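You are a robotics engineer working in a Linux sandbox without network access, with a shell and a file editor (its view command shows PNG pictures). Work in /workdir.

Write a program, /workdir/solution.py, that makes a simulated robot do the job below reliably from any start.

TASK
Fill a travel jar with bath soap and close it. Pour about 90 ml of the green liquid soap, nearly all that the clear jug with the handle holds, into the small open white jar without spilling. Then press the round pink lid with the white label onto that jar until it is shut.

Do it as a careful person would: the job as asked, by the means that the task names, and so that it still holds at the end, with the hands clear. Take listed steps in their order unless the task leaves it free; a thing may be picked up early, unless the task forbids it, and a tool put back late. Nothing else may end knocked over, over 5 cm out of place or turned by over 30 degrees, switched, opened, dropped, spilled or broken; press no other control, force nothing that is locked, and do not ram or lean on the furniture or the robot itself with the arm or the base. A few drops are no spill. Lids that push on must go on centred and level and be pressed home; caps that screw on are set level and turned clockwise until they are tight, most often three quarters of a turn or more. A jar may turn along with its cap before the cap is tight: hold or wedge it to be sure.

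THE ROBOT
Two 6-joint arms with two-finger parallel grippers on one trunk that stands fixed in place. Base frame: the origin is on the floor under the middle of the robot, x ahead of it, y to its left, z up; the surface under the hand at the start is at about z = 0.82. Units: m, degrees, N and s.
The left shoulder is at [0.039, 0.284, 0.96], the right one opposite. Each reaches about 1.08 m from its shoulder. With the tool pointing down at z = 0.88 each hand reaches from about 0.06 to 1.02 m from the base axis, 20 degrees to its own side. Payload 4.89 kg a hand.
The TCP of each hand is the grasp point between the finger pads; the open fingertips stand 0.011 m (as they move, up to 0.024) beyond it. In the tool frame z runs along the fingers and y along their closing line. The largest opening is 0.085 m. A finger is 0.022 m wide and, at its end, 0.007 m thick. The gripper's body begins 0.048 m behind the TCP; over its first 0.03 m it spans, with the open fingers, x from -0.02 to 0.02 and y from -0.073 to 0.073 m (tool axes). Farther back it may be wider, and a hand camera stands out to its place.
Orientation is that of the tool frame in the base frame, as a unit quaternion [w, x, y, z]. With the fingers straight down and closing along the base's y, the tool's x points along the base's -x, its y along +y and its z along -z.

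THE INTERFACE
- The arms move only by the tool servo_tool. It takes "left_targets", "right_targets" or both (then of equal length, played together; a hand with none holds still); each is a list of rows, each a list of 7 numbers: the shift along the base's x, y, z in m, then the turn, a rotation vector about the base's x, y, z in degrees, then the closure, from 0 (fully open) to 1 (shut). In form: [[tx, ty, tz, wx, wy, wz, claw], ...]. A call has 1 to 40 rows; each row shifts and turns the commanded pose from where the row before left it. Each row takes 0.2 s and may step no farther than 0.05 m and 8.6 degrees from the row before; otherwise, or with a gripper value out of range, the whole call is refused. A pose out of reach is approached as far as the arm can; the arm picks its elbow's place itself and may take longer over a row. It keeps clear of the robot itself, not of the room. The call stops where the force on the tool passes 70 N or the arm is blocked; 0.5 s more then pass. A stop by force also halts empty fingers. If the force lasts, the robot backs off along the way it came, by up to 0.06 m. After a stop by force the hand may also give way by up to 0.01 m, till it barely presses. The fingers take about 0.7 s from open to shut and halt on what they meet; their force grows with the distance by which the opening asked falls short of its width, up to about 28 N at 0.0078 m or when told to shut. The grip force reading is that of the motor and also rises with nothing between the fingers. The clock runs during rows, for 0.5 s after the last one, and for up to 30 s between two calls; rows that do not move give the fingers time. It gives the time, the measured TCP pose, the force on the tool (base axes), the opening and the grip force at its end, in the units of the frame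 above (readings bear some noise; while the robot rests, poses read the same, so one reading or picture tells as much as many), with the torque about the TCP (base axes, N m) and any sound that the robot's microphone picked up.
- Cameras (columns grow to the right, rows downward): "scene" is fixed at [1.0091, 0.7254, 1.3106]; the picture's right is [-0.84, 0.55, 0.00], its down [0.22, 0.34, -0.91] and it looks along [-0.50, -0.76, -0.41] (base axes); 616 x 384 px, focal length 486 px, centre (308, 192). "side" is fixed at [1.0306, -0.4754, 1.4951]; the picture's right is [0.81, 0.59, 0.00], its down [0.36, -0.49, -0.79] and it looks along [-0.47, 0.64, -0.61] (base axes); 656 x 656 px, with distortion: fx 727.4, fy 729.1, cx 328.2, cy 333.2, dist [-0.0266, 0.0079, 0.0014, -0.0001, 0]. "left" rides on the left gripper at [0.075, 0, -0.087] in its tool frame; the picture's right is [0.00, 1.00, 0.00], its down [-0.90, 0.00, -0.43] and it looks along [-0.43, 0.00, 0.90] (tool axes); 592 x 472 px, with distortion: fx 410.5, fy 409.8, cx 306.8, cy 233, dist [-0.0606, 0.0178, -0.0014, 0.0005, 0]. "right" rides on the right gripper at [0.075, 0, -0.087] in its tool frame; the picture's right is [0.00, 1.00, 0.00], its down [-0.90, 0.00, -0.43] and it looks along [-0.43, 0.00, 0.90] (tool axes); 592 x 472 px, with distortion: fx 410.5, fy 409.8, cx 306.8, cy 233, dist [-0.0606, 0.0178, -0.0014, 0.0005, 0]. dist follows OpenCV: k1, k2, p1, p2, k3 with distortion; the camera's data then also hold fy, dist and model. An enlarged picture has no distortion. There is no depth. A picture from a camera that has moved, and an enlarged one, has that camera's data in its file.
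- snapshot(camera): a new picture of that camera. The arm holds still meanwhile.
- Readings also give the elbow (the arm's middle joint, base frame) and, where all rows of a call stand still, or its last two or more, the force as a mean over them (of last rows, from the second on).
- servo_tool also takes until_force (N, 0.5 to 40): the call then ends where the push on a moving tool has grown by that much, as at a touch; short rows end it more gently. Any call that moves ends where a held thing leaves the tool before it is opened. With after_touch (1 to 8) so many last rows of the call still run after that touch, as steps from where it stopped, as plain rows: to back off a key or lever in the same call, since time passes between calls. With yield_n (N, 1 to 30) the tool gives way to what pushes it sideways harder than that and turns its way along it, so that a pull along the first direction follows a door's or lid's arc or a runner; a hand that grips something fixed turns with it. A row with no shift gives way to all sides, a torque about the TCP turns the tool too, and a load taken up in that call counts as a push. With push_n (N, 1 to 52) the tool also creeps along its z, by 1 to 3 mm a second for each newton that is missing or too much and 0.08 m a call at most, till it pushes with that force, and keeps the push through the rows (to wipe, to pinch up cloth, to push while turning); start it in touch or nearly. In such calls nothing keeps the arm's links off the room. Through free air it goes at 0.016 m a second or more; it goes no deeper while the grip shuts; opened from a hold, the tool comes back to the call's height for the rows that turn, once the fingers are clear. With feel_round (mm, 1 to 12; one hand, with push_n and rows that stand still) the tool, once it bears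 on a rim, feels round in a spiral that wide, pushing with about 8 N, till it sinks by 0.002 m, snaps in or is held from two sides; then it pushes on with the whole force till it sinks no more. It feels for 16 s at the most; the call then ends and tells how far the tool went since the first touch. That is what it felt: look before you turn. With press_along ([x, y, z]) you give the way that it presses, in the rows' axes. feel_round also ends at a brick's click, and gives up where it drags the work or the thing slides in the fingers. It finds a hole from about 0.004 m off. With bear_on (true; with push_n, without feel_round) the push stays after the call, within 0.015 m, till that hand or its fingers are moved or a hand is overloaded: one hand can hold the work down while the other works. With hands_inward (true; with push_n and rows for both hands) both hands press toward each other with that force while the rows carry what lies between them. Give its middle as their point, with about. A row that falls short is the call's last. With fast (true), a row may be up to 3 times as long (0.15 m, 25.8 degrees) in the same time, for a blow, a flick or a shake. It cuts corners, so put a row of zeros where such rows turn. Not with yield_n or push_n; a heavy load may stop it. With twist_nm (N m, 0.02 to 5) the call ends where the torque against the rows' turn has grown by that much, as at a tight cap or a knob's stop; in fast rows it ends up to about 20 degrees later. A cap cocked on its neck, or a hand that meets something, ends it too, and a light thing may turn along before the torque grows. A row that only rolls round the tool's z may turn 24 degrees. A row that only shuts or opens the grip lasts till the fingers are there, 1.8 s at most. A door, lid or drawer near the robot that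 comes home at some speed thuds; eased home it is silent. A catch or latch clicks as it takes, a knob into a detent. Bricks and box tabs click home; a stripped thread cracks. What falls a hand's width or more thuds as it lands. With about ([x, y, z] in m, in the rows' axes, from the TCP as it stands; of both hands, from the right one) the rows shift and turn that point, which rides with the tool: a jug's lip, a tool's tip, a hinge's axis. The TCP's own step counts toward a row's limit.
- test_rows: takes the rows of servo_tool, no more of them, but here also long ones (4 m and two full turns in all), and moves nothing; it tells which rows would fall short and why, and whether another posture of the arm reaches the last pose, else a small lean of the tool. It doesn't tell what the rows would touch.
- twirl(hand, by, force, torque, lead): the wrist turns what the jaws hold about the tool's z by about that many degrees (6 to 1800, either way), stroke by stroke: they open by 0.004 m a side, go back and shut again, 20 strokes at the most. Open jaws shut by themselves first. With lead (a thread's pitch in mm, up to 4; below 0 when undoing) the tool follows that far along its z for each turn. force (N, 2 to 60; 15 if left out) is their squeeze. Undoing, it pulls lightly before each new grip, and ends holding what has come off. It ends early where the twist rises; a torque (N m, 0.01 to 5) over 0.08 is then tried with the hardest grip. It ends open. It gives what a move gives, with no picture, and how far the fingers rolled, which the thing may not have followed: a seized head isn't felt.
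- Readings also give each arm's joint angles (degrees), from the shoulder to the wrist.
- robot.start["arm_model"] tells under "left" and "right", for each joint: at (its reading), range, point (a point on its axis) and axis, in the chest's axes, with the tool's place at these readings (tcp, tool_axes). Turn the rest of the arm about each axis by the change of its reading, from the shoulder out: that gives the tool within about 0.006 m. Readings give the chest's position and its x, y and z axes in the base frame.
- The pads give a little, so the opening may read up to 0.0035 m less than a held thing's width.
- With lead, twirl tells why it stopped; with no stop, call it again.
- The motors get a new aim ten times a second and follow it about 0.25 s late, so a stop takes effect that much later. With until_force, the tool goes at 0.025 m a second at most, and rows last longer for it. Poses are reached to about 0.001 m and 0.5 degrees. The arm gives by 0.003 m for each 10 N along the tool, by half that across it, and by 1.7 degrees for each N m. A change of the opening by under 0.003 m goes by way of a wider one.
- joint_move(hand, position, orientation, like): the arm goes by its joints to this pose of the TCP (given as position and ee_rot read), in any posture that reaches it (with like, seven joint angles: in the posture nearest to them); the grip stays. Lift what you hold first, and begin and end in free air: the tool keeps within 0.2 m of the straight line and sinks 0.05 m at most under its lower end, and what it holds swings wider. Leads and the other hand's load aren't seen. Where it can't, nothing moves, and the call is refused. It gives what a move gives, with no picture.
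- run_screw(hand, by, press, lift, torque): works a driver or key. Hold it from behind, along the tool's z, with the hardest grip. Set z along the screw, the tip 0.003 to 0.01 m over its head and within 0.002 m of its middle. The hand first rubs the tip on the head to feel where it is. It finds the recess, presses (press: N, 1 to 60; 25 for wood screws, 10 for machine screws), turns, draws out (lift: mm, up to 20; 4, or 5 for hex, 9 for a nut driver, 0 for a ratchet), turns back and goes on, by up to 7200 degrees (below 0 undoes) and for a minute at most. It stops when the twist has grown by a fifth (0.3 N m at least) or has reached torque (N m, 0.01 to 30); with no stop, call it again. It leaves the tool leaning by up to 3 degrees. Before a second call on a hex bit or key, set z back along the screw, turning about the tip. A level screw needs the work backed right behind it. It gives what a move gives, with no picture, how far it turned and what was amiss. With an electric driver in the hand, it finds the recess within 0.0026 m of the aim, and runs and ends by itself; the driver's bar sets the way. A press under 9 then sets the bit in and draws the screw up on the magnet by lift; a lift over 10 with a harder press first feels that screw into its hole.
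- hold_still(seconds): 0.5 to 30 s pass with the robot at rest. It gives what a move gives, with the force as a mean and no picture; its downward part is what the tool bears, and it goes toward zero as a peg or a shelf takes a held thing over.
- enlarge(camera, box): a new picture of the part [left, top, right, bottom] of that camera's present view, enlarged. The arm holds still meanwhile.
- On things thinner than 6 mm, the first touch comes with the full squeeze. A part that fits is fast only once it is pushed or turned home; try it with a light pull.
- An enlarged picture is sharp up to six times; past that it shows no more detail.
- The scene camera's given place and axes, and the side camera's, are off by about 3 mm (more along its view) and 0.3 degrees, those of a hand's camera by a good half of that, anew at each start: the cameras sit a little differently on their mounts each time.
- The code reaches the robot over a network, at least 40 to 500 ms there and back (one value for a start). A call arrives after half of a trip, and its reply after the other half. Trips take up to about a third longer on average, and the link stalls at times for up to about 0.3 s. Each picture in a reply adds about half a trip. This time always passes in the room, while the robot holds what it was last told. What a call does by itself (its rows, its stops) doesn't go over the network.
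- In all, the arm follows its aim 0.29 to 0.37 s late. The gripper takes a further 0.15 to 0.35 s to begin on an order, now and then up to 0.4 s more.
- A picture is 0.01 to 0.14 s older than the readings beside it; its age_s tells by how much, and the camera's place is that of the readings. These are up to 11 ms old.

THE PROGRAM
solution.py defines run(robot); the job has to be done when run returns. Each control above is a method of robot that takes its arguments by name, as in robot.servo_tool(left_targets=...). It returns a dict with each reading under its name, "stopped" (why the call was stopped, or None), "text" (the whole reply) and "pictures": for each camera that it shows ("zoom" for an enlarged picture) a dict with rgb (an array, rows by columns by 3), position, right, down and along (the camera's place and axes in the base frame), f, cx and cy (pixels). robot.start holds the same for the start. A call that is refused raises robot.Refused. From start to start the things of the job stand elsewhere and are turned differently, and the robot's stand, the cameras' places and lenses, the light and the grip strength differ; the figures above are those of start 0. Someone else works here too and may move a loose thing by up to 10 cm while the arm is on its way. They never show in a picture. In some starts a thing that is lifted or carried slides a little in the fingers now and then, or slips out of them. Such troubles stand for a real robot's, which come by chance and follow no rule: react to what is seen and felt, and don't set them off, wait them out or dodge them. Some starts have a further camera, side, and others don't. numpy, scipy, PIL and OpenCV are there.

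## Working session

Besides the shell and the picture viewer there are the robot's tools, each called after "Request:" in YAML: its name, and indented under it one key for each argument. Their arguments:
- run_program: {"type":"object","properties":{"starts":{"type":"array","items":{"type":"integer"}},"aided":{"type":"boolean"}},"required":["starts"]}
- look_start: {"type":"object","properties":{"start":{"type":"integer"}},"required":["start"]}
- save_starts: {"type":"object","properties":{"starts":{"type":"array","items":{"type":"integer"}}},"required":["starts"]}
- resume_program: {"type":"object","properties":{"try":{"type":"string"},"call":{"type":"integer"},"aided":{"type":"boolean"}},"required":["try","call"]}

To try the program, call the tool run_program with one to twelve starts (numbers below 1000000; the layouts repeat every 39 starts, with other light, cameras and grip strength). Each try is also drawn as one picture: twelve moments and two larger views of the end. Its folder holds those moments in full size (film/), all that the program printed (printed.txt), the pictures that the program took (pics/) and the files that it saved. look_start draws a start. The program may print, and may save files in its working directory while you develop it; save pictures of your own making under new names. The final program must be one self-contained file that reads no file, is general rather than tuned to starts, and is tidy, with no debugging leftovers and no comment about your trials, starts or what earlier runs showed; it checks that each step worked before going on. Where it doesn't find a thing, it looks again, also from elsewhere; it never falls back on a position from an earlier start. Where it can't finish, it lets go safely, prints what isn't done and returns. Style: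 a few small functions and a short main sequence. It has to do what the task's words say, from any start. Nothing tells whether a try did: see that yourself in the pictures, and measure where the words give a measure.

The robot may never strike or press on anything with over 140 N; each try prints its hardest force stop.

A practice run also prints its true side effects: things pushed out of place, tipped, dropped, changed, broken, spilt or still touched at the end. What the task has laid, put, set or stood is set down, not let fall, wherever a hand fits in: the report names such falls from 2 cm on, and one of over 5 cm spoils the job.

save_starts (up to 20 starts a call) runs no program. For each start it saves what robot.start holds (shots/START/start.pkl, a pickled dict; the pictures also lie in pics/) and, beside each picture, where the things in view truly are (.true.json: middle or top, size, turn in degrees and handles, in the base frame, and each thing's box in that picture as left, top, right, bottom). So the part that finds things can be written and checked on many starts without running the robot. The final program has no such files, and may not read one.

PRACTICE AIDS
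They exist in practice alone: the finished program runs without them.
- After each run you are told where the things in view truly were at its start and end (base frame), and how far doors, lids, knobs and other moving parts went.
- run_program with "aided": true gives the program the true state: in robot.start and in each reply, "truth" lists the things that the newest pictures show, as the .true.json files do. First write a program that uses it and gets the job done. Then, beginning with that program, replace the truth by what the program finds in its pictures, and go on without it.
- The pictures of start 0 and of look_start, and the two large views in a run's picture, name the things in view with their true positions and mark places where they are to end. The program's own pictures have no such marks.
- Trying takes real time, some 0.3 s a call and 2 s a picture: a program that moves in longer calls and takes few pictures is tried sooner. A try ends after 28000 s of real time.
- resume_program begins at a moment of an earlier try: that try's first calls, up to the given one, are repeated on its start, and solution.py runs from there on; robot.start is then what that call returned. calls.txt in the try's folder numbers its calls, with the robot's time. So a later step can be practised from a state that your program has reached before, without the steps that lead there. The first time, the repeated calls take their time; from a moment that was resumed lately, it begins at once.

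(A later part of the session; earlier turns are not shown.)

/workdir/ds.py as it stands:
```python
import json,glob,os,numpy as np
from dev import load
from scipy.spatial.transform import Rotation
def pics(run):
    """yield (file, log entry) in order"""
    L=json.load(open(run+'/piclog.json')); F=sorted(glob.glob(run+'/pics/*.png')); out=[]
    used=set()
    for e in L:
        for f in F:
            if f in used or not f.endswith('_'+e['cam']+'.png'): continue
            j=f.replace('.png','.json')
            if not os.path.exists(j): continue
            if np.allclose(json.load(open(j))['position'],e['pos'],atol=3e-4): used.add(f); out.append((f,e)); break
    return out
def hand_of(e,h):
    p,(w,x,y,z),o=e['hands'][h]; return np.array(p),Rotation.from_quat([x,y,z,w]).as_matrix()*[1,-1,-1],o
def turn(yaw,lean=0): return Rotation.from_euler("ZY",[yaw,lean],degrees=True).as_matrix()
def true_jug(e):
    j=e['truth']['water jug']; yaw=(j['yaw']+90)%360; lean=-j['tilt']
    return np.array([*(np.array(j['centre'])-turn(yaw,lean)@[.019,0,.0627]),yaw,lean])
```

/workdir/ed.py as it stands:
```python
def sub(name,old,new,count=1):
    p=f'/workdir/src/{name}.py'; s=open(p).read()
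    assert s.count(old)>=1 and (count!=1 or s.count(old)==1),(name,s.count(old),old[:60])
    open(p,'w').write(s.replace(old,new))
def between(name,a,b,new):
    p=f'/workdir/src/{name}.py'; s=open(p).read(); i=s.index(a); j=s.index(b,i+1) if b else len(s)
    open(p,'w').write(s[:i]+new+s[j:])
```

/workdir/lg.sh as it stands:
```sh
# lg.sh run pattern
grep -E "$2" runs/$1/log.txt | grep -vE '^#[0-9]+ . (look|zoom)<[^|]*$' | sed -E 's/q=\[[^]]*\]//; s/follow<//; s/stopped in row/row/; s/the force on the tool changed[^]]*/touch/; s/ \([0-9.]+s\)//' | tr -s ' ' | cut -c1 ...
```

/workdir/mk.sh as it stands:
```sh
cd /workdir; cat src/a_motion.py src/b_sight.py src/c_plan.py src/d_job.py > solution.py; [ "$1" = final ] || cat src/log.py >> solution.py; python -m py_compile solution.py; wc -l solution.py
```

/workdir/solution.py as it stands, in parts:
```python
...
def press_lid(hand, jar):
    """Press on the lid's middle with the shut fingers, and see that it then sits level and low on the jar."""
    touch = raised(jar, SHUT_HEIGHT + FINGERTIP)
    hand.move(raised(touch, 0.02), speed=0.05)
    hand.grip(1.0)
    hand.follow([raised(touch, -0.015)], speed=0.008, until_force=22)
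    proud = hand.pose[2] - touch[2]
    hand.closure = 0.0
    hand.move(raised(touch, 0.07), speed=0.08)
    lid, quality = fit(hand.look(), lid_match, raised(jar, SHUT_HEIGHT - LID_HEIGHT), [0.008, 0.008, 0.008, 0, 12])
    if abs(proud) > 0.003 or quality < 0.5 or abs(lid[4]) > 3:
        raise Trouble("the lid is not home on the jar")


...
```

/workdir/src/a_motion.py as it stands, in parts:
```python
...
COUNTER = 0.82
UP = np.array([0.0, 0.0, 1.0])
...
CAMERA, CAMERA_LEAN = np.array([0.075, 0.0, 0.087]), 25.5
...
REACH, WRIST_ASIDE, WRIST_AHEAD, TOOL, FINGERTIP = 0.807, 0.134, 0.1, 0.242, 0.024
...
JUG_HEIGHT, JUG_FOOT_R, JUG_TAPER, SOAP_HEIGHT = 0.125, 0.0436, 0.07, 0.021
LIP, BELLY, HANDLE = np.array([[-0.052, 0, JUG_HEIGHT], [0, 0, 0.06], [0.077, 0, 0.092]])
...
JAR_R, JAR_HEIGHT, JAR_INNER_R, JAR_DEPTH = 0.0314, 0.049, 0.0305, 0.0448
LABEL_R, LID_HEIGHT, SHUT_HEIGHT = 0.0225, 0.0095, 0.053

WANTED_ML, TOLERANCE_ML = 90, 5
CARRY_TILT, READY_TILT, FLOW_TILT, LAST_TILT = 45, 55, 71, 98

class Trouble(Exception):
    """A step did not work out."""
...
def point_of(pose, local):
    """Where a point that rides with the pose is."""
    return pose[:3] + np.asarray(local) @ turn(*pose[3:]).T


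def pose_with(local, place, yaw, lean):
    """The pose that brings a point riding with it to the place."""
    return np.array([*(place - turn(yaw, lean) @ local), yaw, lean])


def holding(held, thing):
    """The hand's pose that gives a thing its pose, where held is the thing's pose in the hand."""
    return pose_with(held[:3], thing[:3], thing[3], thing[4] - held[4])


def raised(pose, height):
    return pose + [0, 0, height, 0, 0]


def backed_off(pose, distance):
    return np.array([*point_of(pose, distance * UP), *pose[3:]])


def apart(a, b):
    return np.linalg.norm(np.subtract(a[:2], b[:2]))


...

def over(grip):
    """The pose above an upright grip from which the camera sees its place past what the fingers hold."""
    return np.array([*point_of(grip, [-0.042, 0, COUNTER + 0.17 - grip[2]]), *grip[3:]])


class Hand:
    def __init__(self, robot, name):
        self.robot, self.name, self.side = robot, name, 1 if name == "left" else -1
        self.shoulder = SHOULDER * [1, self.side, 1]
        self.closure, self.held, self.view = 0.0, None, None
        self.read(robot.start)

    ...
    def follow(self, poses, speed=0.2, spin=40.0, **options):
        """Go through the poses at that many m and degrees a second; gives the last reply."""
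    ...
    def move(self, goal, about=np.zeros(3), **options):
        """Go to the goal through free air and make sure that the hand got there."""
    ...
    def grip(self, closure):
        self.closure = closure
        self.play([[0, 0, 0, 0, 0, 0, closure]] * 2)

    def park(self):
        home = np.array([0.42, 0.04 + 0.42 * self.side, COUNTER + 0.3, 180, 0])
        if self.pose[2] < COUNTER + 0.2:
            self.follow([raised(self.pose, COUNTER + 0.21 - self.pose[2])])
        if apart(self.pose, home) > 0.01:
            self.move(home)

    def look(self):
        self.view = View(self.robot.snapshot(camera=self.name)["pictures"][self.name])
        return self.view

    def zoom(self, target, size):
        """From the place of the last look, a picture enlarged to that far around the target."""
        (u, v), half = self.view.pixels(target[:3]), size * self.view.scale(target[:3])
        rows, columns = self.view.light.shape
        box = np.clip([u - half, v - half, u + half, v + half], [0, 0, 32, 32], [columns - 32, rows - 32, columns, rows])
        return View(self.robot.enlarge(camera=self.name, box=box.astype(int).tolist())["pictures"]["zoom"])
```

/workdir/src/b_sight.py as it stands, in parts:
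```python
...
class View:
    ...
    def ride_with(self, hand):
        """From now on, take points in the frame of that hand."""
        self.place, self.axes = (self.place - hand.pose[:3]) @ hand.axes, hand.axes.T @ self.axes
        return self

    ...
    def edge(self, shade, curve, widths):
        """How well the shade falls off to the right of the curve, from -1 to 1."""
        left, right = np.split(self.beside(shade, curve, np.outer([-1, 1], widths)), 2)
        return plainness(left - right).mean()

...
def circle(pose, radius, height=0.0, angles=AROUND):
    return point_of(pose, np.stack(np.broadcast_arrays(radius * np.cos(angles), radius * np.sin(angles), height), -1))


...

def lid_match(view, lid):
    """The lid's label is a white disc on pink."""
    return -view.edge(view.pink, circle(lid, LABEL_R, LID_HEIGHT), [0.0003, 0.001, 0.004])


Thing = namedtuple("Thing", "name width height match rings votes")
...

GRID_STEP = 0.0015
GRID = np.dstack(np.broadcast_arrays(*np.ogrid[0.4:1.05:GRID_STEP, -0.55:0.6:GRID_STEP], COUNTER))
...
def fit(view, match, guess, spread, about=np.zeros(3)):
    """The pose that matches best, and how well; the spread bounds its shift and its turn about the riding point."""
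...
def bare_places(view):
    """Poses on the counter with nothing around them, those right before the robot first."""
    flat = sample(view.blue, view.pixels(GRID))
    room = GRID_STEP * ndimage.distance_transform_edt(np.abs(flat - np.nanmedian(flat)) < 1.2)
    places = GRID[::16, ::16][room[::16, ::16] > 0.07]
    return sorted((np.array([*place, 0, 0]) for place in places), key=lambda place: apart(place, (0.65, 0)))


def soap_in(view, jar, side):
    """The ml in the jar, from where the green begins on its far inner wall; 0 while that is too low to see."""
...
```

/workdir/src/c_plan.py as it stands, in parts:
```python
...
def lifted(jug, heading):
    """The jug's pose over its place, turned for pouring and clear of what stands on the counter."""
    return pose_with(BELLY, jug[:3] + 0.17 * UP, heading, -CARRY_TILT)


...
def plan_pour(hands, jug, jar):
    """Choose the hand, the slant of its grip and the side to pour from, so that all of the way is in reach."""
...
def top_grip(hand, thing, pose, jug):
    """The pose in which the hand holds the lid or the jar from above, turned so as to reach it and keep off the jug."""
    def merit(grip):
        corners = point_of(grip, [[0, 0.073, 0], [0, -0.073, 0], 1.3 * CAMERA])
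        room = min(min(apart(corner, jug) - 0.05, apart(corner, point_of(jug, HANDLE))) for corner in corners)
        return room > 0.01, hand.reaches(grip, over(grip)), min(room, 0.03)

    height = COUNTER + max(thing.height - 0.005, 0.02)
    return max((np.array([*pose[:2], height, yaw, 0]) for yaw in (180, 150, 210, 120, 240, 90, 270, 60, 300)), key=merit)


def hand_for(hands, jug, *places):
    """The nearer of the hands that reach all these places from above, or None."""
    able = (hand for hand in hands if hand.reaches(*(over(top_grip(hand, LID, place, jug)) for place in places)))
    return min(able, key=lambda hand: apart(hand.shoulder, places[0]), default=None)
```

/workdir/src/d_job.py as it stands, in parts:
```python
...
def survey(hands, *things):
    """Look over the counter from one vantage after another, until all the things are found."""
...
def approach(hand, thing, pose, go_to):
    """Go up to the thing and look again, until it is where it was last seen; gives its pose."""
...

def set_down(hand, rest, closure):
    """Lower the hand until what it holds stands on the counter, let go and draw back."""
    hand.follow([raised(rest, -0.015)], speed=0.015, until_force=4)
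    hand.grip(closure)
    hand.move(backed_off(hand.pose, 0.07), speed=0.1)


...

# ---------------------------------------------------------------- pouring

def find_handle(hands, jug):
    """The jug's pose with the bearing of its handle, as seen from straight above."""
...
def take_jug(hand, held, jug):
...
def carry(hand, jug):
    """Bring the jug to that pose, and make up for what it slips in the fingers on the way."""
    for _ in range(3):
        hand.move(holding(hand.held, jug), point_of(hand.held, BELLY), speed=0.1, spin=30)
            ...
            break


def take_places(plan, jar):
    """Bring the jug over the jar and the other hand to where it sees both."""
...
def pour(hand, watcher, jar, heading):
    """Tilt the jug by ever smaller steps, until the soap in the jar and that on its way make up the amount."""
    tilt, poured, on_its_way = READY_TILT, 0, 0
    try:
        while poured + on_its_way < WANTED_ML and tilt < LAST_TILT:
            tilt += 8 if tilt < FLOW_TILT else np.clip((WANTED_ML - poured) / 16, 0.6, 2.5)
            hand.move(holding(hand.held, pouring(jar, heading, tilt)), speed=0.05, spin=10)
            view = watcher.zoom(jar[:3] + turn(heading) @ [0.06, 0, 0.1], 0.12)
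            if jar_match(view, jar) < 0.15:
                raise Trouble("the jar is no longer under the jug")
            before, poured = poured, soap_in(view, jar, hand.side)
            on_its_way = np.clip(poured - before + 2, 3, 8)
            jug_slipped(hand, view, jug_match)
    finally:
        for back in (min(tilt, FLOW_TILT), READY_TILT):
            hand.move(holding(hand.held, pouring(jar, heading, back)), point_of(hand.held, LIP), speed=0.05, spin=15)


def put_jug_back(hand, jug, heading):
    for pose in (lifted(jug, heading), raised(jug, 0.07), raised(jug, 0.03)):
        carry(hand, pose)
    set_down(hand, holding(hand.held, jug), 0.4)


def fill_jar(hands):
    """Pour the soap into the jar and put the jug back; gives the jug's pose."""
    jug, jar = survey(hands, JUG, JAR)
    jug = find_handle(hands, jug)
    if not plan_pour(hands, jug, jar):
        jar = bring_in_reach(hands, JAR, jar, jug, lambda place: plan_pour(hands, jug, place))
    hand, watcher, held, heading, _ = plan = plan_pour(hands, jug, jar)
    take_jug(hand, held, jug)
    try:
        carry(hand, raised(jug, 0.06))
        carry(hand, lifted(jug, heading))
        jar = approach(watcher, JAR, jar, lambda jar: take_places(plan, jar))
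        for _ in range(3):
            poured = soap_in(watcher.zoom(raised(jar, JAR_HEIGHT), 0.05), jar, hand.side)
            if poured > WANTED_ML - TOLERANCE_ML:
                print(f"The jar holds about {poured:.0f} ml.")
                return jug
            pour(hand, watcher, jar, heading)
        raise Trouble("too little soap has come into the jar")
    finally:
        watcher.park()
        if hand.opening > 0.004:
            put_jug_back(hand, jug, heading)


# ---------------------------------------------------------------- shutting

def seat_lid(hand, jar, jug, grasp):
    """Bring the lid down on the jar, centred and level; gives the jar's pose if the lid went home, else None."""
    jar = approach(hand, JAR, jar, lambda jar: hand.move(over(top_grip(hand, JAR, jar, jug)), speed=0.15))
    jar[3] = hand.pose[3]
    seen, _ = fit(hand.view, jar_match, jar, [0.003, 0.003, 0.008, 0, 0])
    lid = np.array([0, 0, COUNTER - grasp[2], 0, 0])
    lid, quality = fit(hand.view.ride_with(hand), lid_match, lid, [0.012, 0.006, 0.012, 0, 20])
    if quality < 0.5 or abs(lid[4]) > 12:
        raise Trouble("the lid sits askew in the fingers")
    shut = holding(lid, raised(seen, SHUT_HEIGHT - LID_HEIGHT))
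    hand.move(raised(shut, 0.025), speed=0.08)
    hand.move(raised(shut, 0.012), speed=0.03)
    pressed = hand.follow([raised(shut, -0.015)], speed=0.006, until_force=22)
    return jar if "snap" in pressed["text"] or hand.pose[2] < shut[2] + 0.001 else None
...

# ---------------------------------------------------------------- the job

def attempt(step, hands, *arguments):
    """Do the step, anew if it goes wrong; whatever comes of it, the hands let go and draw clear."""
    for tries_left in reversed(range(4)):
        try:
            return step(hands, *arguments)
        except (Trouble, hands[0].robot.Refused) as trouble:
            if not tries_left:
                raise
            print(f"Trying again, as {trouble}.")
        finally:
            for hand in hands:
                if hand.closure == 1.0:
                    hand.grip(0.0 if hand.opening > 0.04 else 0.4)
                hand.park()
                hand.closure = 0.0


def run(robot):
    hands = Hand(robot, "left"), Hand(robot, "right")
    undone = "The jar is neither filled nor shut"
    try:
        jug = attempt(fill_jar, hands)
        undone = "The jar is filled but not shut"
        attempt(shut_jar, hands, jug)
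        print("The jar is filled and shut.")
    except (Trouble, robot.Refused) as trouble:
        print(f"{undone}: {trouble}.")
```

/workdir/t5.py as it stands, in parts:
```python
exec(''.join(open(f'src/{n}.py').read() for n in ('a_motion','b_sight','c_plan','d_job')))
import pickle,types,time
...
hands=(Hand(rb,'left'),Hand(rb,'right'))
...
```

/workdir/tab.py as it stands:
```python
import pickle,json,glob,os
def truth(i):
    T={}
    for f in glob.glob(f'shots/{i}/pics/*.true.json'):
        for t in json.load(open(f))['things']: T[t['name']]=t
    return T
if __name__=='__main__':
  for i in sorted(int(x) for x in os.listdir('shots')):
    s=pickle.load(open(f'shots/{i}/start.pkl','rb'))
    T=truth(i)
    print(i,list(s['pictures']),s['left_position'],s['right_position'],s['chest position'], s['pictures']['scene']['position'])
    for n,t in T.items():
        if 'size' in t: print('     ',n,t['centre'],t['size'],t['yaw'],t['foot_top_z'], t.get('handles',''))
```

```bash
cd /workdir && sh lg.sh 007_start5 'take_jug|carry<fill|pick_up|jug_slipped' 260 | head -60
```

```text
#15 l move<take_jug t=25.3 p=[0.6455, 0.0218, 1.0238] w=0.0512 F=[-0.6, -0.3, 0.0] 
#16 l move<take_jug t=26.4 p=[0.6449, 0.023, 0.9729] w=0.0512 F=[-0.2, 0.4, 0.5] 
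#18 l move<take_jug t=30.1 p=[0.6384, 0.0565, 0.9103] w=0.0512 F=[-0.4, -0.1, -0.5] 
#19 l grip<take_jug<fill_jar t=32.0 p=[0.6384, 0.0564, 0.9103] w=0.0097 F=[-0.6, -0.3, 0.3] 
 jug_slipped True held [ 21.6 1.4 -19.4] -46.8 true [ 24.1 0.3 -18.4] -45.8 tilt 16
 jug_slipped False held [ 21.6 1.4 -19.4] -46.8 true [ 22.7 0.5 -18.3] -46.6 tilt 0
#25 l look<carry<fill_jar | jug ([0.617, 0.121, 1.007], -180.0, 44)
 jug_slipped False held [ 21.6 1.4 -19.4] -46.8 true [ 22.8 0.9 -19. ] -46.1 tilt 44
 jug_slipped False held [ 21.6 1.4 -19.4] -46.8 true [ 22.5 0.9 -20.9] -46.7 tilt 55
 jug_slipped True held [ 23.4 5. -26.2] -41.4 true [ 22.5 -0.4 -25.3] -42.8 tilt 59
 jug_slipped False held [ 23.4 5. -26.2] -41.4 true [ 22.5 -0.2 -25.6] -42.3 tilt 72
 jug_slipped False held [ 23.4 5. -26.2] -41.4 true [ 22.1 0. -25.2] -43.0 tilt 75
 jug_slipped False held [ 23.4 5. -26.2] -41.4 true [ 23.3 -0.4 -25.4] -42.4 tilt 77
 jug_slipped False held [ 23.4 5. -26.2] -41.4 true [ 22. -0. -25.4] -42.9 tilt 80
 jug_slipped False held [ 23.4 5. -26.2] -41.4 true [ 22.5 0.3 -25.4] -42.5 tilt 82
 jug_slipped False held [ 23.4 5. -26.2] -41.4 true [ 22. 0.3 -25. ] -42.8 tilt 85
 jug_slipped False held [ 23.4 5. -26.2] -41.4 true [ 22.3 0.6 -24.6] -42.7 tilt 86
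 jug_slipped False held [ 23.4 5. -26.2] -41.4 true [ 22.7 0.1 -24.8] -42.3 tilt 86
 jug_slipped False held [ 23.4 5. -26.2] -41.4 true [ 22.7 0.4 -25.6] -42.4 tilt 46
 jug_slipped False held [ 23.4 5. -26.2] -41.4 true [ 22.8 -0.2 -25.5] -42.7 tilt 1
 jug_slipped False held [ 23.4 5. -26.2] -41.4 true [ 22.8 -0.4 -24.8] -42.5 tilt 1
#73 r move<pick_up t=117.3 p=[0.6989, -0.1809, 0.8749] w=0.0851 F=[0.1, -0.2, -0.3] 
#74 r move<pick_up t=119.4 p=[0.7035, -0.1814, 0.84] w=0.0851 F=[0.6, -0.1, 0.8] 
#75 r grip<pick_up<shut_jar t=121.5 p=[0.7035, -0.1813, 0.8402] w=0.0723 F=[0.0, 0.2, 2.9] | lid ([0.7, -0.181, 0.825], 0.0, 0)
#76 r move<pick_up t=124.2 p=[0.7433, -0.1802, 0.9908] w=0.0 F=[0.2, 0.3, 0.6] ['heard: thud', 'row 8 (right hand): the held thing left the tool; the commanded pose is now the measured '] | lid ([0.729, -0.181, 0.825], 12.0, 0)
#88 r move<pick_up t=141.5 p=[0.7332, -0.1809, 0.8736] w=0.0851 F=[-0.7, -0.5, -1.2] 
#89 r move<pick_up t=143.6 p=[0.7292, -0.1817, 0.8411] w=0.0851 F=[-0.7, 0.7, -0.2] 
#90 r grip<pick_up<shut_jar t=145.7 p=[0.7293, -0.1818, 0.8412] w=0.0707 F=[0.3, -0.1, -0.6] | lid ([0.729, -0.182, 0.825], 12.0, 0)
#91 r move<pick_up t=148.2 p=[0.7729, -0.1803, 0.9888] w=0.0191 F=[-0.1, -0.7, 0.1] ['heard: thud', 'row 8 (right hand): the held thing left the tool; the commanded pose is now the measured '] | lid ([0.782, -0.117, 0.825], 12.0, 0)
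#103 r move<pick_up t=166.6 p=[0.7825, -0.1158, 0.8759] w=0.0851 F=[0.8, 0.0, -0.2] 
#104 r move<pick_up t=168.8 p=[0.7836, -0.1173, 0.8387] w=0.0851 F=[0.2, 0.1, 0.0] 
#105 r grip<pick_up<shut_jar t=170.9 p=[0.7835, -0.1172, 0.8387] w=0.0708 F=[-0.3, 0.4, -0.2] 
#106 r move<pick_up t=173.1 p=[0.8267, -0.1185, 0.9905] w=0.0703 F=[0.2, -0.1, -0.2] | lid ([0.825, -0.118, 0.971], 11.0, 0)
```

```bash
cd /workdir && cat > t14.py <<'E'
from t5 import *
for k,v in truth(8).items(): print(k,{a:b for a,b in v.items() if a not in('name','box')})
for i in range(27):
    T=truth(i); lid=np.array(T['lid']['centre'][:2]); print(i,(np.array(T['face cream jar']['centre'][:2])-lid).round(2),end='; ')
E
python t14.py
```

```text
water jug {'centre': [0.714, 0.28, 0.883], 'size': [0.104, 0.142, 0.125], 'yaw': 77.0, 'tilt': 0, 'foot_top_z': [0.82, 0.945]}
face cream jar {'centre': [0.873, -0.228, 0.845], 'size': [0.064, 0.064, 0.049], 'yaw': 73.0, 'tilt': 0, 'foot_top_z': [0.82, 0.869]}
hand towel {'centre': [0.38, -0.616, 1.06], 'corners': [[0.569, -0.596, 1.035], [0.197, -0.604, 1.207], [0.195, -0.635, 0.902], [0.561, -0.634, 1.061]], 'top_z': 1.232, 'own_corners': [[0.569, -0.605, 0.871], [0.193, -0.611, 0.874], [0.195, -0.635, 0.902], [0.554, -0.632, 0.905]], 'lies_open': 0.05}
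sink stopper {'centre': [0.92, 0.265, 0.835], 'size': [0.048, 0.048, 0.031], 'yaw': 0.0, 'tilt': 0, 'foot_top_z': [0.82, 0.851]}
lid {'centre': [0.75, -0.13, 0.825], 'size': [0.072, 0.072, 0.01], 'yaw': 0.0, 'tilt': 0, 'foot_top_z': [0.82, 0.829]}
sponge {'centre': [0.95, 0.11, 0.836], 'corners': [[0.992, 0.144, 0.823], [0.903, 0.136, 0.823], [0.908, 0.076, 0.837], [0.997, 0.084, 0.849]], 'top_z': 0.852}
0 [-0.    0.15]; 1 [0.04 0.13]; 2 [ 0.14 -0.08]; 3 [-0.08  0.12]; 4 [0.07 0.16]; 5 [0.09 0.19]; 6 [-0.06  0.24]; 7 [0.02 0.36]; 8 [ 0.12 -0.1 ]; 9 [-0.08  0.24]; 10 [0.09 0.22]; 11 [0.04 0.18]; 12 [-0.09  0.17]; 13 [0.09 0.19]; 14 [0.04 0.21]; 15 [0.1  0.26]; 16 [0.05 0.22]; 17 [-0.06  0.28]; 18 [-0.01  0.22]; 19 [-0.04  0.18]; 20 [0.04 0.13]; 21 [0.05 0.29]; 22 [-0.09  0.2 ]; 23 [-0.05  0.3 ]; 24 [0.1 0.1]; 25 [0.04 0.11]; 26 [0.08 0.24]; 
```

View /workdir/runs/007_start8/film.png

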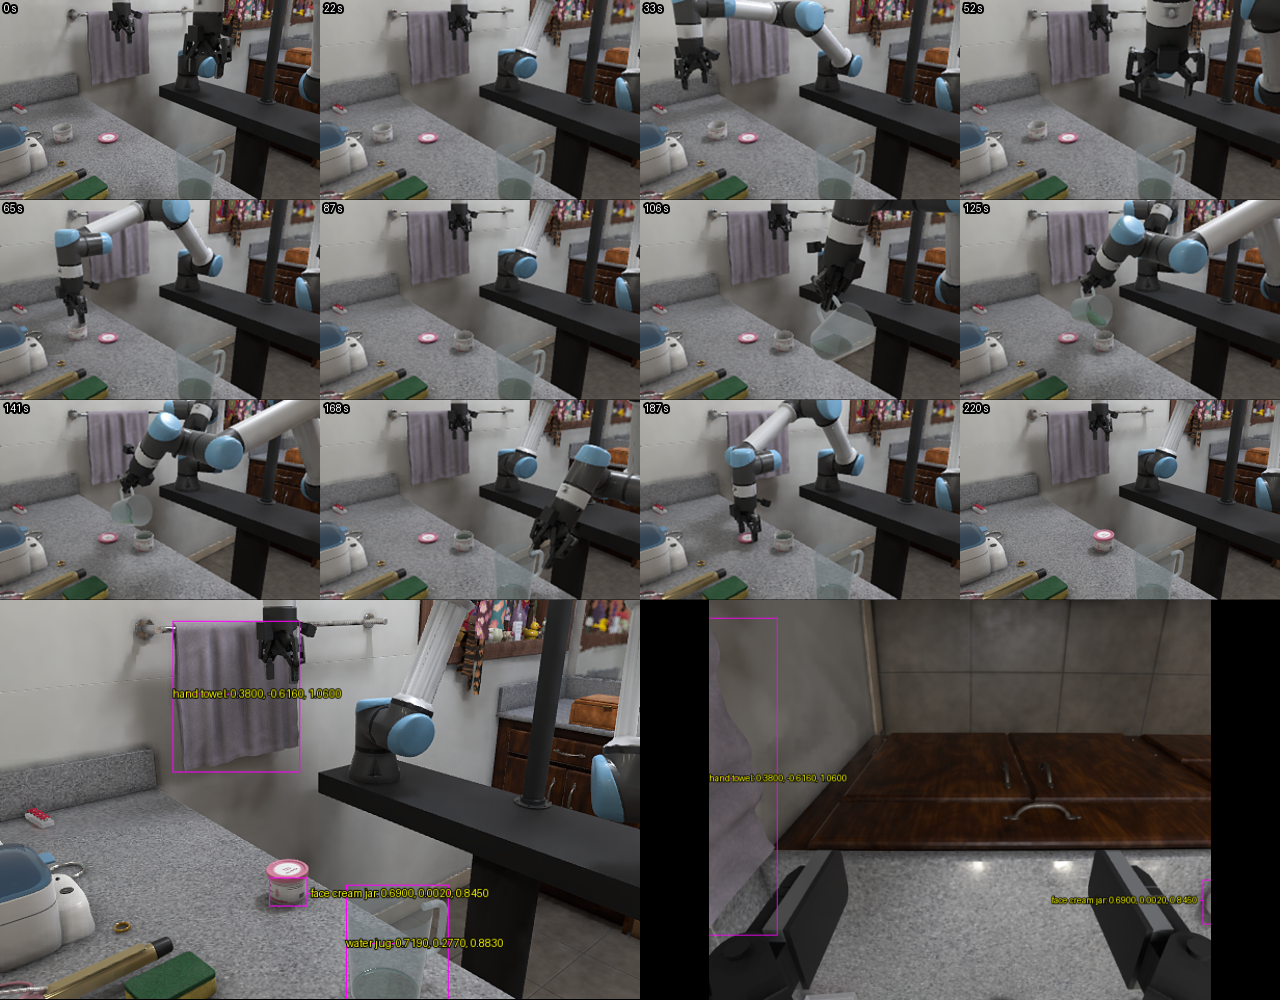

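```bash
cd /workdir && cat > t14.py <<'E'
from t5 import *
seen={}
for i in range(27):
    T=truth(i); lid=np.array(T['lid']['centre'][:2])
    for k,v in T.items():
        if 'size' in v and k not in('lid','water jug','face cream jar'): seen.setdefault(k,[]).append((i,(np.array(v['centre'][:2])-lid).round(3).tolist(),v['size'],v['yaw'],v['foot_top_z']))
for k,v in seen.items(): print(k,len(v),v[0],v[-1][:2])
E
python t14.py; ls runs/007_start5/pics | head -30; cat mont.py
```

```text
gold ring 7 (0, [0.19, 0.05], [0.024, 0.024, 0.006], 0.0, [0.82, 0.826]) (26, [0.19, 0.05])
sink stopper 11 (1, [0.17, 0.395], [0.048, 0.048, 0.031], 0.0, [0.82, 0.851]) (25, [0.17, 0.395])
silver bangle 4 (6, [0.2, -0.19], [0.066, 0.066, 0.008], 0.0, [0.82, 0.828]) (26, [0.2, -0.19])
powder brush 3 (9, [0.19, 0.68], [0.054, 0.054, 0.14], 0.0, [0.82, 0.96]) (21, [0.19, 0.68])
hair dryer 3 (9, [0.213, 0.492], [0.19, 0.209, 0.082], 150.0, [0.818, 0.9]) (19, [0.213, 0.492])
tumbler 1 (18, [0.2, 0.8], [0.08, 0.078, 0.092], 0.0, [0.82, 0.912]) (18, [0.2, 0.8])
jewelry cleaner 1 (26, [0.311, -0.04], [0.184, 0.19, 0.1], -90.0, [0.82, 0.92]) (26, [0.311, -0.04])
000_left.json
000_left.png
000_right.json
000_right.png
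000_scene.json
000_scene.png
000_side.json
000_side.png
003_right.json
003_right.png
004_zoom.json
004_zoom.png
008_left.json
008_left.png
009_zoom.json
009_zoom.png
013_left.json
013_left.png
014_zoom.json
014_zoom.png
015_zoom.json
015_zoom.png
021_left.json
021_left.png
026_left.json
026_left.png
029_left.json
029_left.png
031_left.json
031_left.png
import sys,cv2,numpy as np
def mont(files,out,cols=3,w=592,labels=None):
    ims=[]
    for i,f in enumerate(files):
        im=cv2.imread(f) if isinstance(f,str) else f
        im=cv2.resize(im,(w,int(im.shape[0]*w/im.shape[1])),interpolation=cv2.INTER_AREA)
        lab=labels[i] if labels else (f[-28:] if isinstance(f,str) else str(i))
        cv2.putText(im,lab,(4,14),0,.45,(0,255,255),1)
        ims.append(im)
    h=max(i.shape[0] for i in ims)
    rows=(len(ims)+cols-1)//cols
    M=np.zeros((rows*h,cols*w,3),np.uint8)
    for k,im in enumerate(ims):
        M[k//cols*h:k//cols*h+im.shape[0],k%cols*w:k%cols*w+w]=im
    cv2.imwrite(out,M)
if __name__=='__main__':
    mont(sys.argv[4:],sys.argv[1],int(sys.argv[2]),int(sys.argv[3]))
```

```bash
cd /workdir && cp -r src old/src_007 && cat > e1.py <<'E'
from ed import *
sub('a_motion','''def over(grip):
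    """The pose above an upright grip from which the camera sees its place past what the fingers hold."""
    return np.array([*point_of(grip, [-0.042, 0, COUNTER + 0.17 - grip[2]]), *grip[3:]])''','''def over(grip, height=0.17):
    """The pose above an upright grip from which the camera sees its place past what the fingers hold."""
    return np.array([*point_of(grip, [-0.032, 0, COUNTER + height - grip[2]]), *grip[3:]])''')
sub('a_motion','self.closure, self.held, self.view = 0.0, None, None','self.closure, self.held, self.view, self.taken_at = 0.0, None, None, {}')
between('b_sight','def lid_match','GRID_STEP =','''Thing = namedtuple("Thing", "name width height match votes rings")


def labelled(name, height):
    """The lid, or the jar with the lid on it: either is known by the label, a white disc on pink."""
    def label_match(view, pose):
        return -view.edge(view.pink, circle(pose, LABEL_R, height), [0.0003, 0.001, 0.004])

    return Thing(name, 0.072, height, label_match, 0.45, lambda view: [(view.pink, height, (0.03, 0.018, 0.043))])


LID, SHUT_JAR = labelled("lid", LID_HEIGHT), labelled("shut jar", SHUT_HEIGHT)
JAR = Thing("jar", 0.064, JAR_HEIGHT, jar_match, 0.25, lambda view: [(view.light, JAR_HEIGHT, (0.031, 0.026, 0.035))])
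JUG = Thing("jug", 0.2, JUG_HEIGHT, jug_match, 0.42, lambda view: [
    (1.5 * view.blue, JUG_HEIGHT, (0.049, 0.055)), (-3 * view.pink, SOAP_HEIGHT, (0.038, 0.049))])

''')
sub('c_plan','height = COUNTER + max(thing.height - 0.005, 0.02)','height = COUNTER + (LID_GRIP if thing is LID else JAR_GRIP)')
sub('c_plan','corners = point_of(grip, [[0, 0.073, 0], [0, -0.073, 0], 1.3 * CAMERA])','corners = point_of(grip, [1.3 * CAMERA, [-0.068, 0, 0], *itertools.product((0, -0.04), (0.07, -0.07), [0])])')
sub('a_motion','''
WANTED_ML, TOL''','''
LID_GRIP, JAR_GRIP = 0.016, 0.04
WANTED_ML, TOL''')
between('d_job','def set_down','# ---------------------------------------------------------------- pouring','''def close_in(hand, thing, pose, jug):
    """Come down over the lid or the jar, looking from high up and from close by; gives its pose, with the hand's yaw."""
    for _ in range(3):
        pose = approach(hand, thing, pose, lambda pose: hand.move(over(top_grip(hand, thing, pose, jug)), speed=0.15))
        pose[3] = hand.pose[3]
        hand.move(over(pose, 0.09), speed=0.1)
        seen, quality = fit(hand.look(), thing.match, pose, [0.006, 0.006, 0.008, 0, 0])
        if quality > 0.25 and apart(seen, pose) < 0.005:
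            return seen
    raise Trouble(f"the {thing.name} is not to be seen from close by")


def set_down(hand, rest, closure):
    """Lower the hand until what it holds stands on the counter, let go and draw back."""
    hand.follow([raised(rest, -0.015)], speed=0.015, until_force=4)
    hand.grip(closure)
    hand.move(backed_off(hand.pose, 0.07), speed=0.1)


def pick_up(hand, thing, pose, jug):
    """Lift the lid or the jar from above."""
    hand.closure = 0.0
    grasp = close_in(hand, thing, pose, jug)
    grasp[2] = top_grip(hand, thing, pose, jug)[2]
    hand.move(raised(grasp, 0.03), speed=0.1)
    hand.move(grasp, speed=0.025, until_force=10)
    hand.grip(1.0)
    if abs(hand.opening - thing.width) > 0.004:
        raise Trouble(f"the {thing.name} is not between the fingers")
    hand.taken_at.setdefault(thing, grasp)
    hand.move(over(grasp), speed=0.1)


def put_at(hand, rest):
    hand.move(over(rest), speed=0.15)
    hand.move(raised(rest, 0.02), speed=0.1)
    set_down(hand, rest, 0.0)


def bring_in_reach(hands, thing, pose, jug, suits):
    """Move the lid or the jar to a bare place on the counter that suits the next step; gives its new pose."""
    hand = hand_for(hands, jug, pose) or hands[1]
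    hand.move(pose_with(CAMERA, [0.52, 0, COUNTER + 0.5], 180, 0))
    for place in bare_places(hand.look()):
        if apart(place, jug) > 0.14 and hand_for([hand], jug, pose, place) and suits(place):
            pick_up(hand, thing, pose, jug)
            put_at(hand, top_grip(hand, thing, place, jug))
            hand.park()
            return place
    raise Trouble(f"the {thing.name} is out of reach")


''')
between('d_job','def put_jug_back','# ---------------------------------------------------------------- the job','''def fill_jar(hands):
    """Pour the soap into the jar and put the jug back; gives the jug's pose."""
    jug, jar = survey(hands, JUG, JAR)
    jug = find_handle(hands, jug)
    if not plan_pour(hands, jug, jar):
        jar = bring_in_reach(hands, JAR, jar, jug, lambda place: apart(place, jug) > 0.21 and plan_pour(hands, jug, place))
    hand, watcher, held, heading, _ = plan = plan_pour(hands, jug, jar)
    take_jug(hand, held, jug)
    way = [raised(jug, 0.02)]
    try:
        for pose in (raised(jug, 0.06), lifted(jug, heading)):
            way.append(pose)
            carry(hand, pose)
            if np.linalg.norm(point_of(hand.held, HANDLE)) > 0.015:
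                raise Trouble("the jug has slid far in the fingers")
        jar = approach(watcher, JAR, jar, lambda jar: take_places(plan, jar))
        for _ in range(3):
            poured = soap_in(watcher.zoom(raised(jar, JAR_HEIGHT), 0.05), jar, hand.side)
            if poured > WANTED_ML - TOLERANCE_ML:
                print(f"The jar holds about {poured:.0f} ml.")
                return jug
            pour(hand, watcher, jar, heading)
        raise Trouble("too little soap has come into the jar")
    finally:
        watcher.park()
        if hand.opening > 0.004:
            for pose in reversed(way):
                carry(hand, pose)
            set_down(hand, holding(hand.held, jug), 0.4)


# ---------------------------------------------------------------- shutting

def seat_lid(hand, jar):
    """Bring the lid down on the jar, centred and level as the last look shows the two; tells whether it went home."""
    lid = np.array([0, 0, -LID_GRIP, 0, 0])
    lid, quality = fit(hand.view.ride_with(hand), LID.match, lid, [0.012, 0.006, 0.012, 0, 20])
    if quality < 0.5 or abs(lid[4]) > 12:
        raise Trouble("the lid sits askew in the fingers")
    shut = holding(lid, raised(jar, SHUT_HEIGHT - LID_HEIGHT))
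    hand.move(raised(shut, 0.022), speed=0.05)
    hand.move(raised(shut, 0.012), speed=0.03)
    pressed = hand.follow([raised(shut, -0.015)], speed=0.006, until_force=22)
    return "snap" in pressed["text"] or hand.pose[2] < shut[2] + 0.001


def press_lid(hand, jar):
    """Press on the lid's middle with the shut fingers, and see that it then sits level and low on the jar."""
    touch = raised(jar, SHUT_HEIGHT + FINGERTIP)
    hand.move(raised(touch, 0.02), speed=0.05)
    hand.grip(1.0)
    hand.follow([raised(touch, -0.015)], speed=0.008, until_force=22)
    height = hand.pose[2] - FINGERTIP - COUNTER
    hand.closure = 0.0
    hand.move(raised(touch, 0.07), speed=0.08)
    jar, quality = fit(hand.look(), SHUT_JAR.match, jar, [0.008, 0.008, 0.008, 0, 12], SHUT_HEIGHT * UP)
    if abs(height - SHUT_HEIGHT) > 0.003 or quality < 0.5 or abs(jar[4]) > 3:
        raise Trouble("the lid is not home on the jar")


def shut_jar(hands, jug):
    lid, jar = survey(hands, LID, JAR)
    if not hand_for(hands, jug, lid, jar):
        lid = bring_in_reach(hands, LID, lid, jug, lambda place: hand_for(hands, jug, place, jar))
    hand = hand_for(hands, jug, lid, jar)
    pick_up(hand, LID, lid, jug)
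    try:
        for _ in range(3):
            jar = close_in(hand, JAR, jar, jug)
            if seat_lid(hand, jar):
                hand.grip(0.0)
                return press_lid(hand, jar)
        raise Trouble("the lid does not go on")
    finally:
        if hand.closure and hand.opening > 0.05:
            hand.move(over(hand.pose), speed=0.1)
            put_at(hand, hand.taken_at[LID])


def put_jar_back(hands, hand, jug):
    pick_up(hand, SHUT_JAR, *survey(hands, SHUT_JAR), jug)
    put_at(hand, hand.taken_at[JAR])
    close_in(hand, SHUT_JAR, hand.taken_at[JAR], jug)


''')
sub('d_job','on_its_way = np.clip(poured - before + 2, 3, 8)','on_its_way = np.clip(poured - before + 2, 3, 10)')
sub('d_job','reversed(range(4))','reversed(range(6))')
sub('d_job','''        print("The jar is filled and shut.")''','''        undone = "The jar is filled and shut, but not back in its place"
        for hand in hands:
            if JAR in hand.taken_at:
                attempt(put_jar_back, hands, hand, jug)
        print("The jar is filled and shut.")''')
E
python e1.py && sh mk.sh && python t5.py | cut -c1-90
```

```text
748 solution.py
0 [ 0.748 -0.034] ('left', -15, 270, 190, 52) ('right', 180, 180) spans 795 863 654 759 [7
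1 [ 0.744 -0.05 ] ('left', -30, 270, 190, 52) ('right', 180, 180) 
2 [ 0.888 -0.263] ('right', -30, 90, 155, 52) ('right', 180, 120) 
3 [ 0.621 -0.015] ('left', -30, 270, 190, 52) ('right', 180, 180) 
4 [ 0.774 -0.025] ('left', -30, 270, 190, 52) ('right', 180, 180) 
5 [0.788 0.013] ('left', -30, 270, 190, 52) ('right', 180, 120) 
6 [0.642 0.062] ('left', -30, 270, 190, 52) ('right', 180, 180) 
7 [0.77  0.177] ('left', -30, 270, 190, 60) None 
8 [ 0.873 -0.228] None ('right', 180, 120) spans 421 434 676 957 [957, 920, 876, 854]
9 [0.575 0.115] ('left', -30, 270, 190, 52) ('right', 180, 150) 
10 [ 0.739 -0.015] ('right', -30, 90, 170, 52) ('right', 180, 150) 
11 [0.685 0.049] ('left', -30, 270, 190, 52) ('right', 180, 180) 
12 [ 0.655 -0.056] ('left', -30, 270, 190, 52) ('right', 180, 180) 
13 [0.741 0.008] ('left', -30, 270, 190, 52) ('right', 180, 180) 
14 [ 0.742 -0.016] ('left', -30, 270, 190, 52) ('right', 180, 180) 
15 [0.798 0.079] ('left', -15, 270, 190, 52) ('left', 270, 150) spans 783 851 632 756 [756
16 [0.802 0.043] ('left', -30, 270, 190, 52) ('right', 180, 90) 
17 [0.642 0.151] ('left', -30, 270, 190, 52) ('right', 180, 180) 
18 [ 0.643 -0.013] ('left', -30, 270, 190, 52) ('right', 180, 180) 
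19 [ 0.659 -0.005] ('left', -30, 270, 190, 52) ('right', 180, 180) 
20 [ 0.693 -0.05 ] ('left', -30, 270, 190, 52) ('right', 180, 180) 
21 [0.801 0.106] ('left', -30, 270, 190, 52) None 
22 [0.555 0.018] ('left', -30, 270, 190, 52) ('right', 180, 180) 
23 [0.6   0.168] ('left', -30, 270, 190, 52) ('right', 180, 60) 
24 [ 0.795 -0.077] ('left', -15, 270, 190, 52) ('right', 180, 180) spans 397 432 614 817 [
25 [ 0.692 -0.073] ('left', -30, 270, 190, 52) ('right', 180, 180) 
26 [0.733 0.106] ('left', -30, 270, 190, 52) ('right', 180, 120) 
True True True True True True True 
```

```bash
cd /workdir && cat > e1.py <<'E'
from ed import *
sub('d_job','''    touch = raised(jar, SHUT_HEIGHT + FINGERTIP)
''','''    touch = np.array([*jar[:2], COUNTER + SHUT_HEIGHT + FINGERTIP, jar[3], 0])
''')
sub('d_job','    height = hand.pose[2] - FINGERTIP - COUNTER\n','    proud = hand.pose[2] - touch[2]\n')
sub('d_job','abs(height - SHUT_HEIGHT) > 0.003','abs(proud) > 0.003')
E
python e1.py && sh mk.sh && sed -n '/^def press_lid/,/^def shut_jar/p' solution.py
```

```text
748 solution.py
def press_lid(hand, jar):
    """Press on the lid's middle with the shut fingers, and see that it then sits level and low on the jar."""
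    touch = np.array([*jar[:2], COUNTER + SHUT_HEIGHT + FINGERTIP, jar[3], 0])
    hand.move(raised(touch, 0.02), speed=0.05)
    hand.grip(1.0)
    hand.follow([raised(touch, -0.015)], speed=0.008, until_force=22)
    proud = hand.pose[2] - touch[2]
    hand.closure = 0.0
    hand.move(raised(touch, 0.07), speed=0.08)
    jar, quality = fit(hand.look(), SHUT_JAR.match, jar, [0.008, 0.008, 0.008, 0, 12], SHUT_HEIGHT * UP)
    if abs(proud) > 0.003 or quality < 0.5 or abs(jar[4]) > 3:
        raise Trouble("the lid is not home on the jar")


def shut_jar(hands, jug):
```

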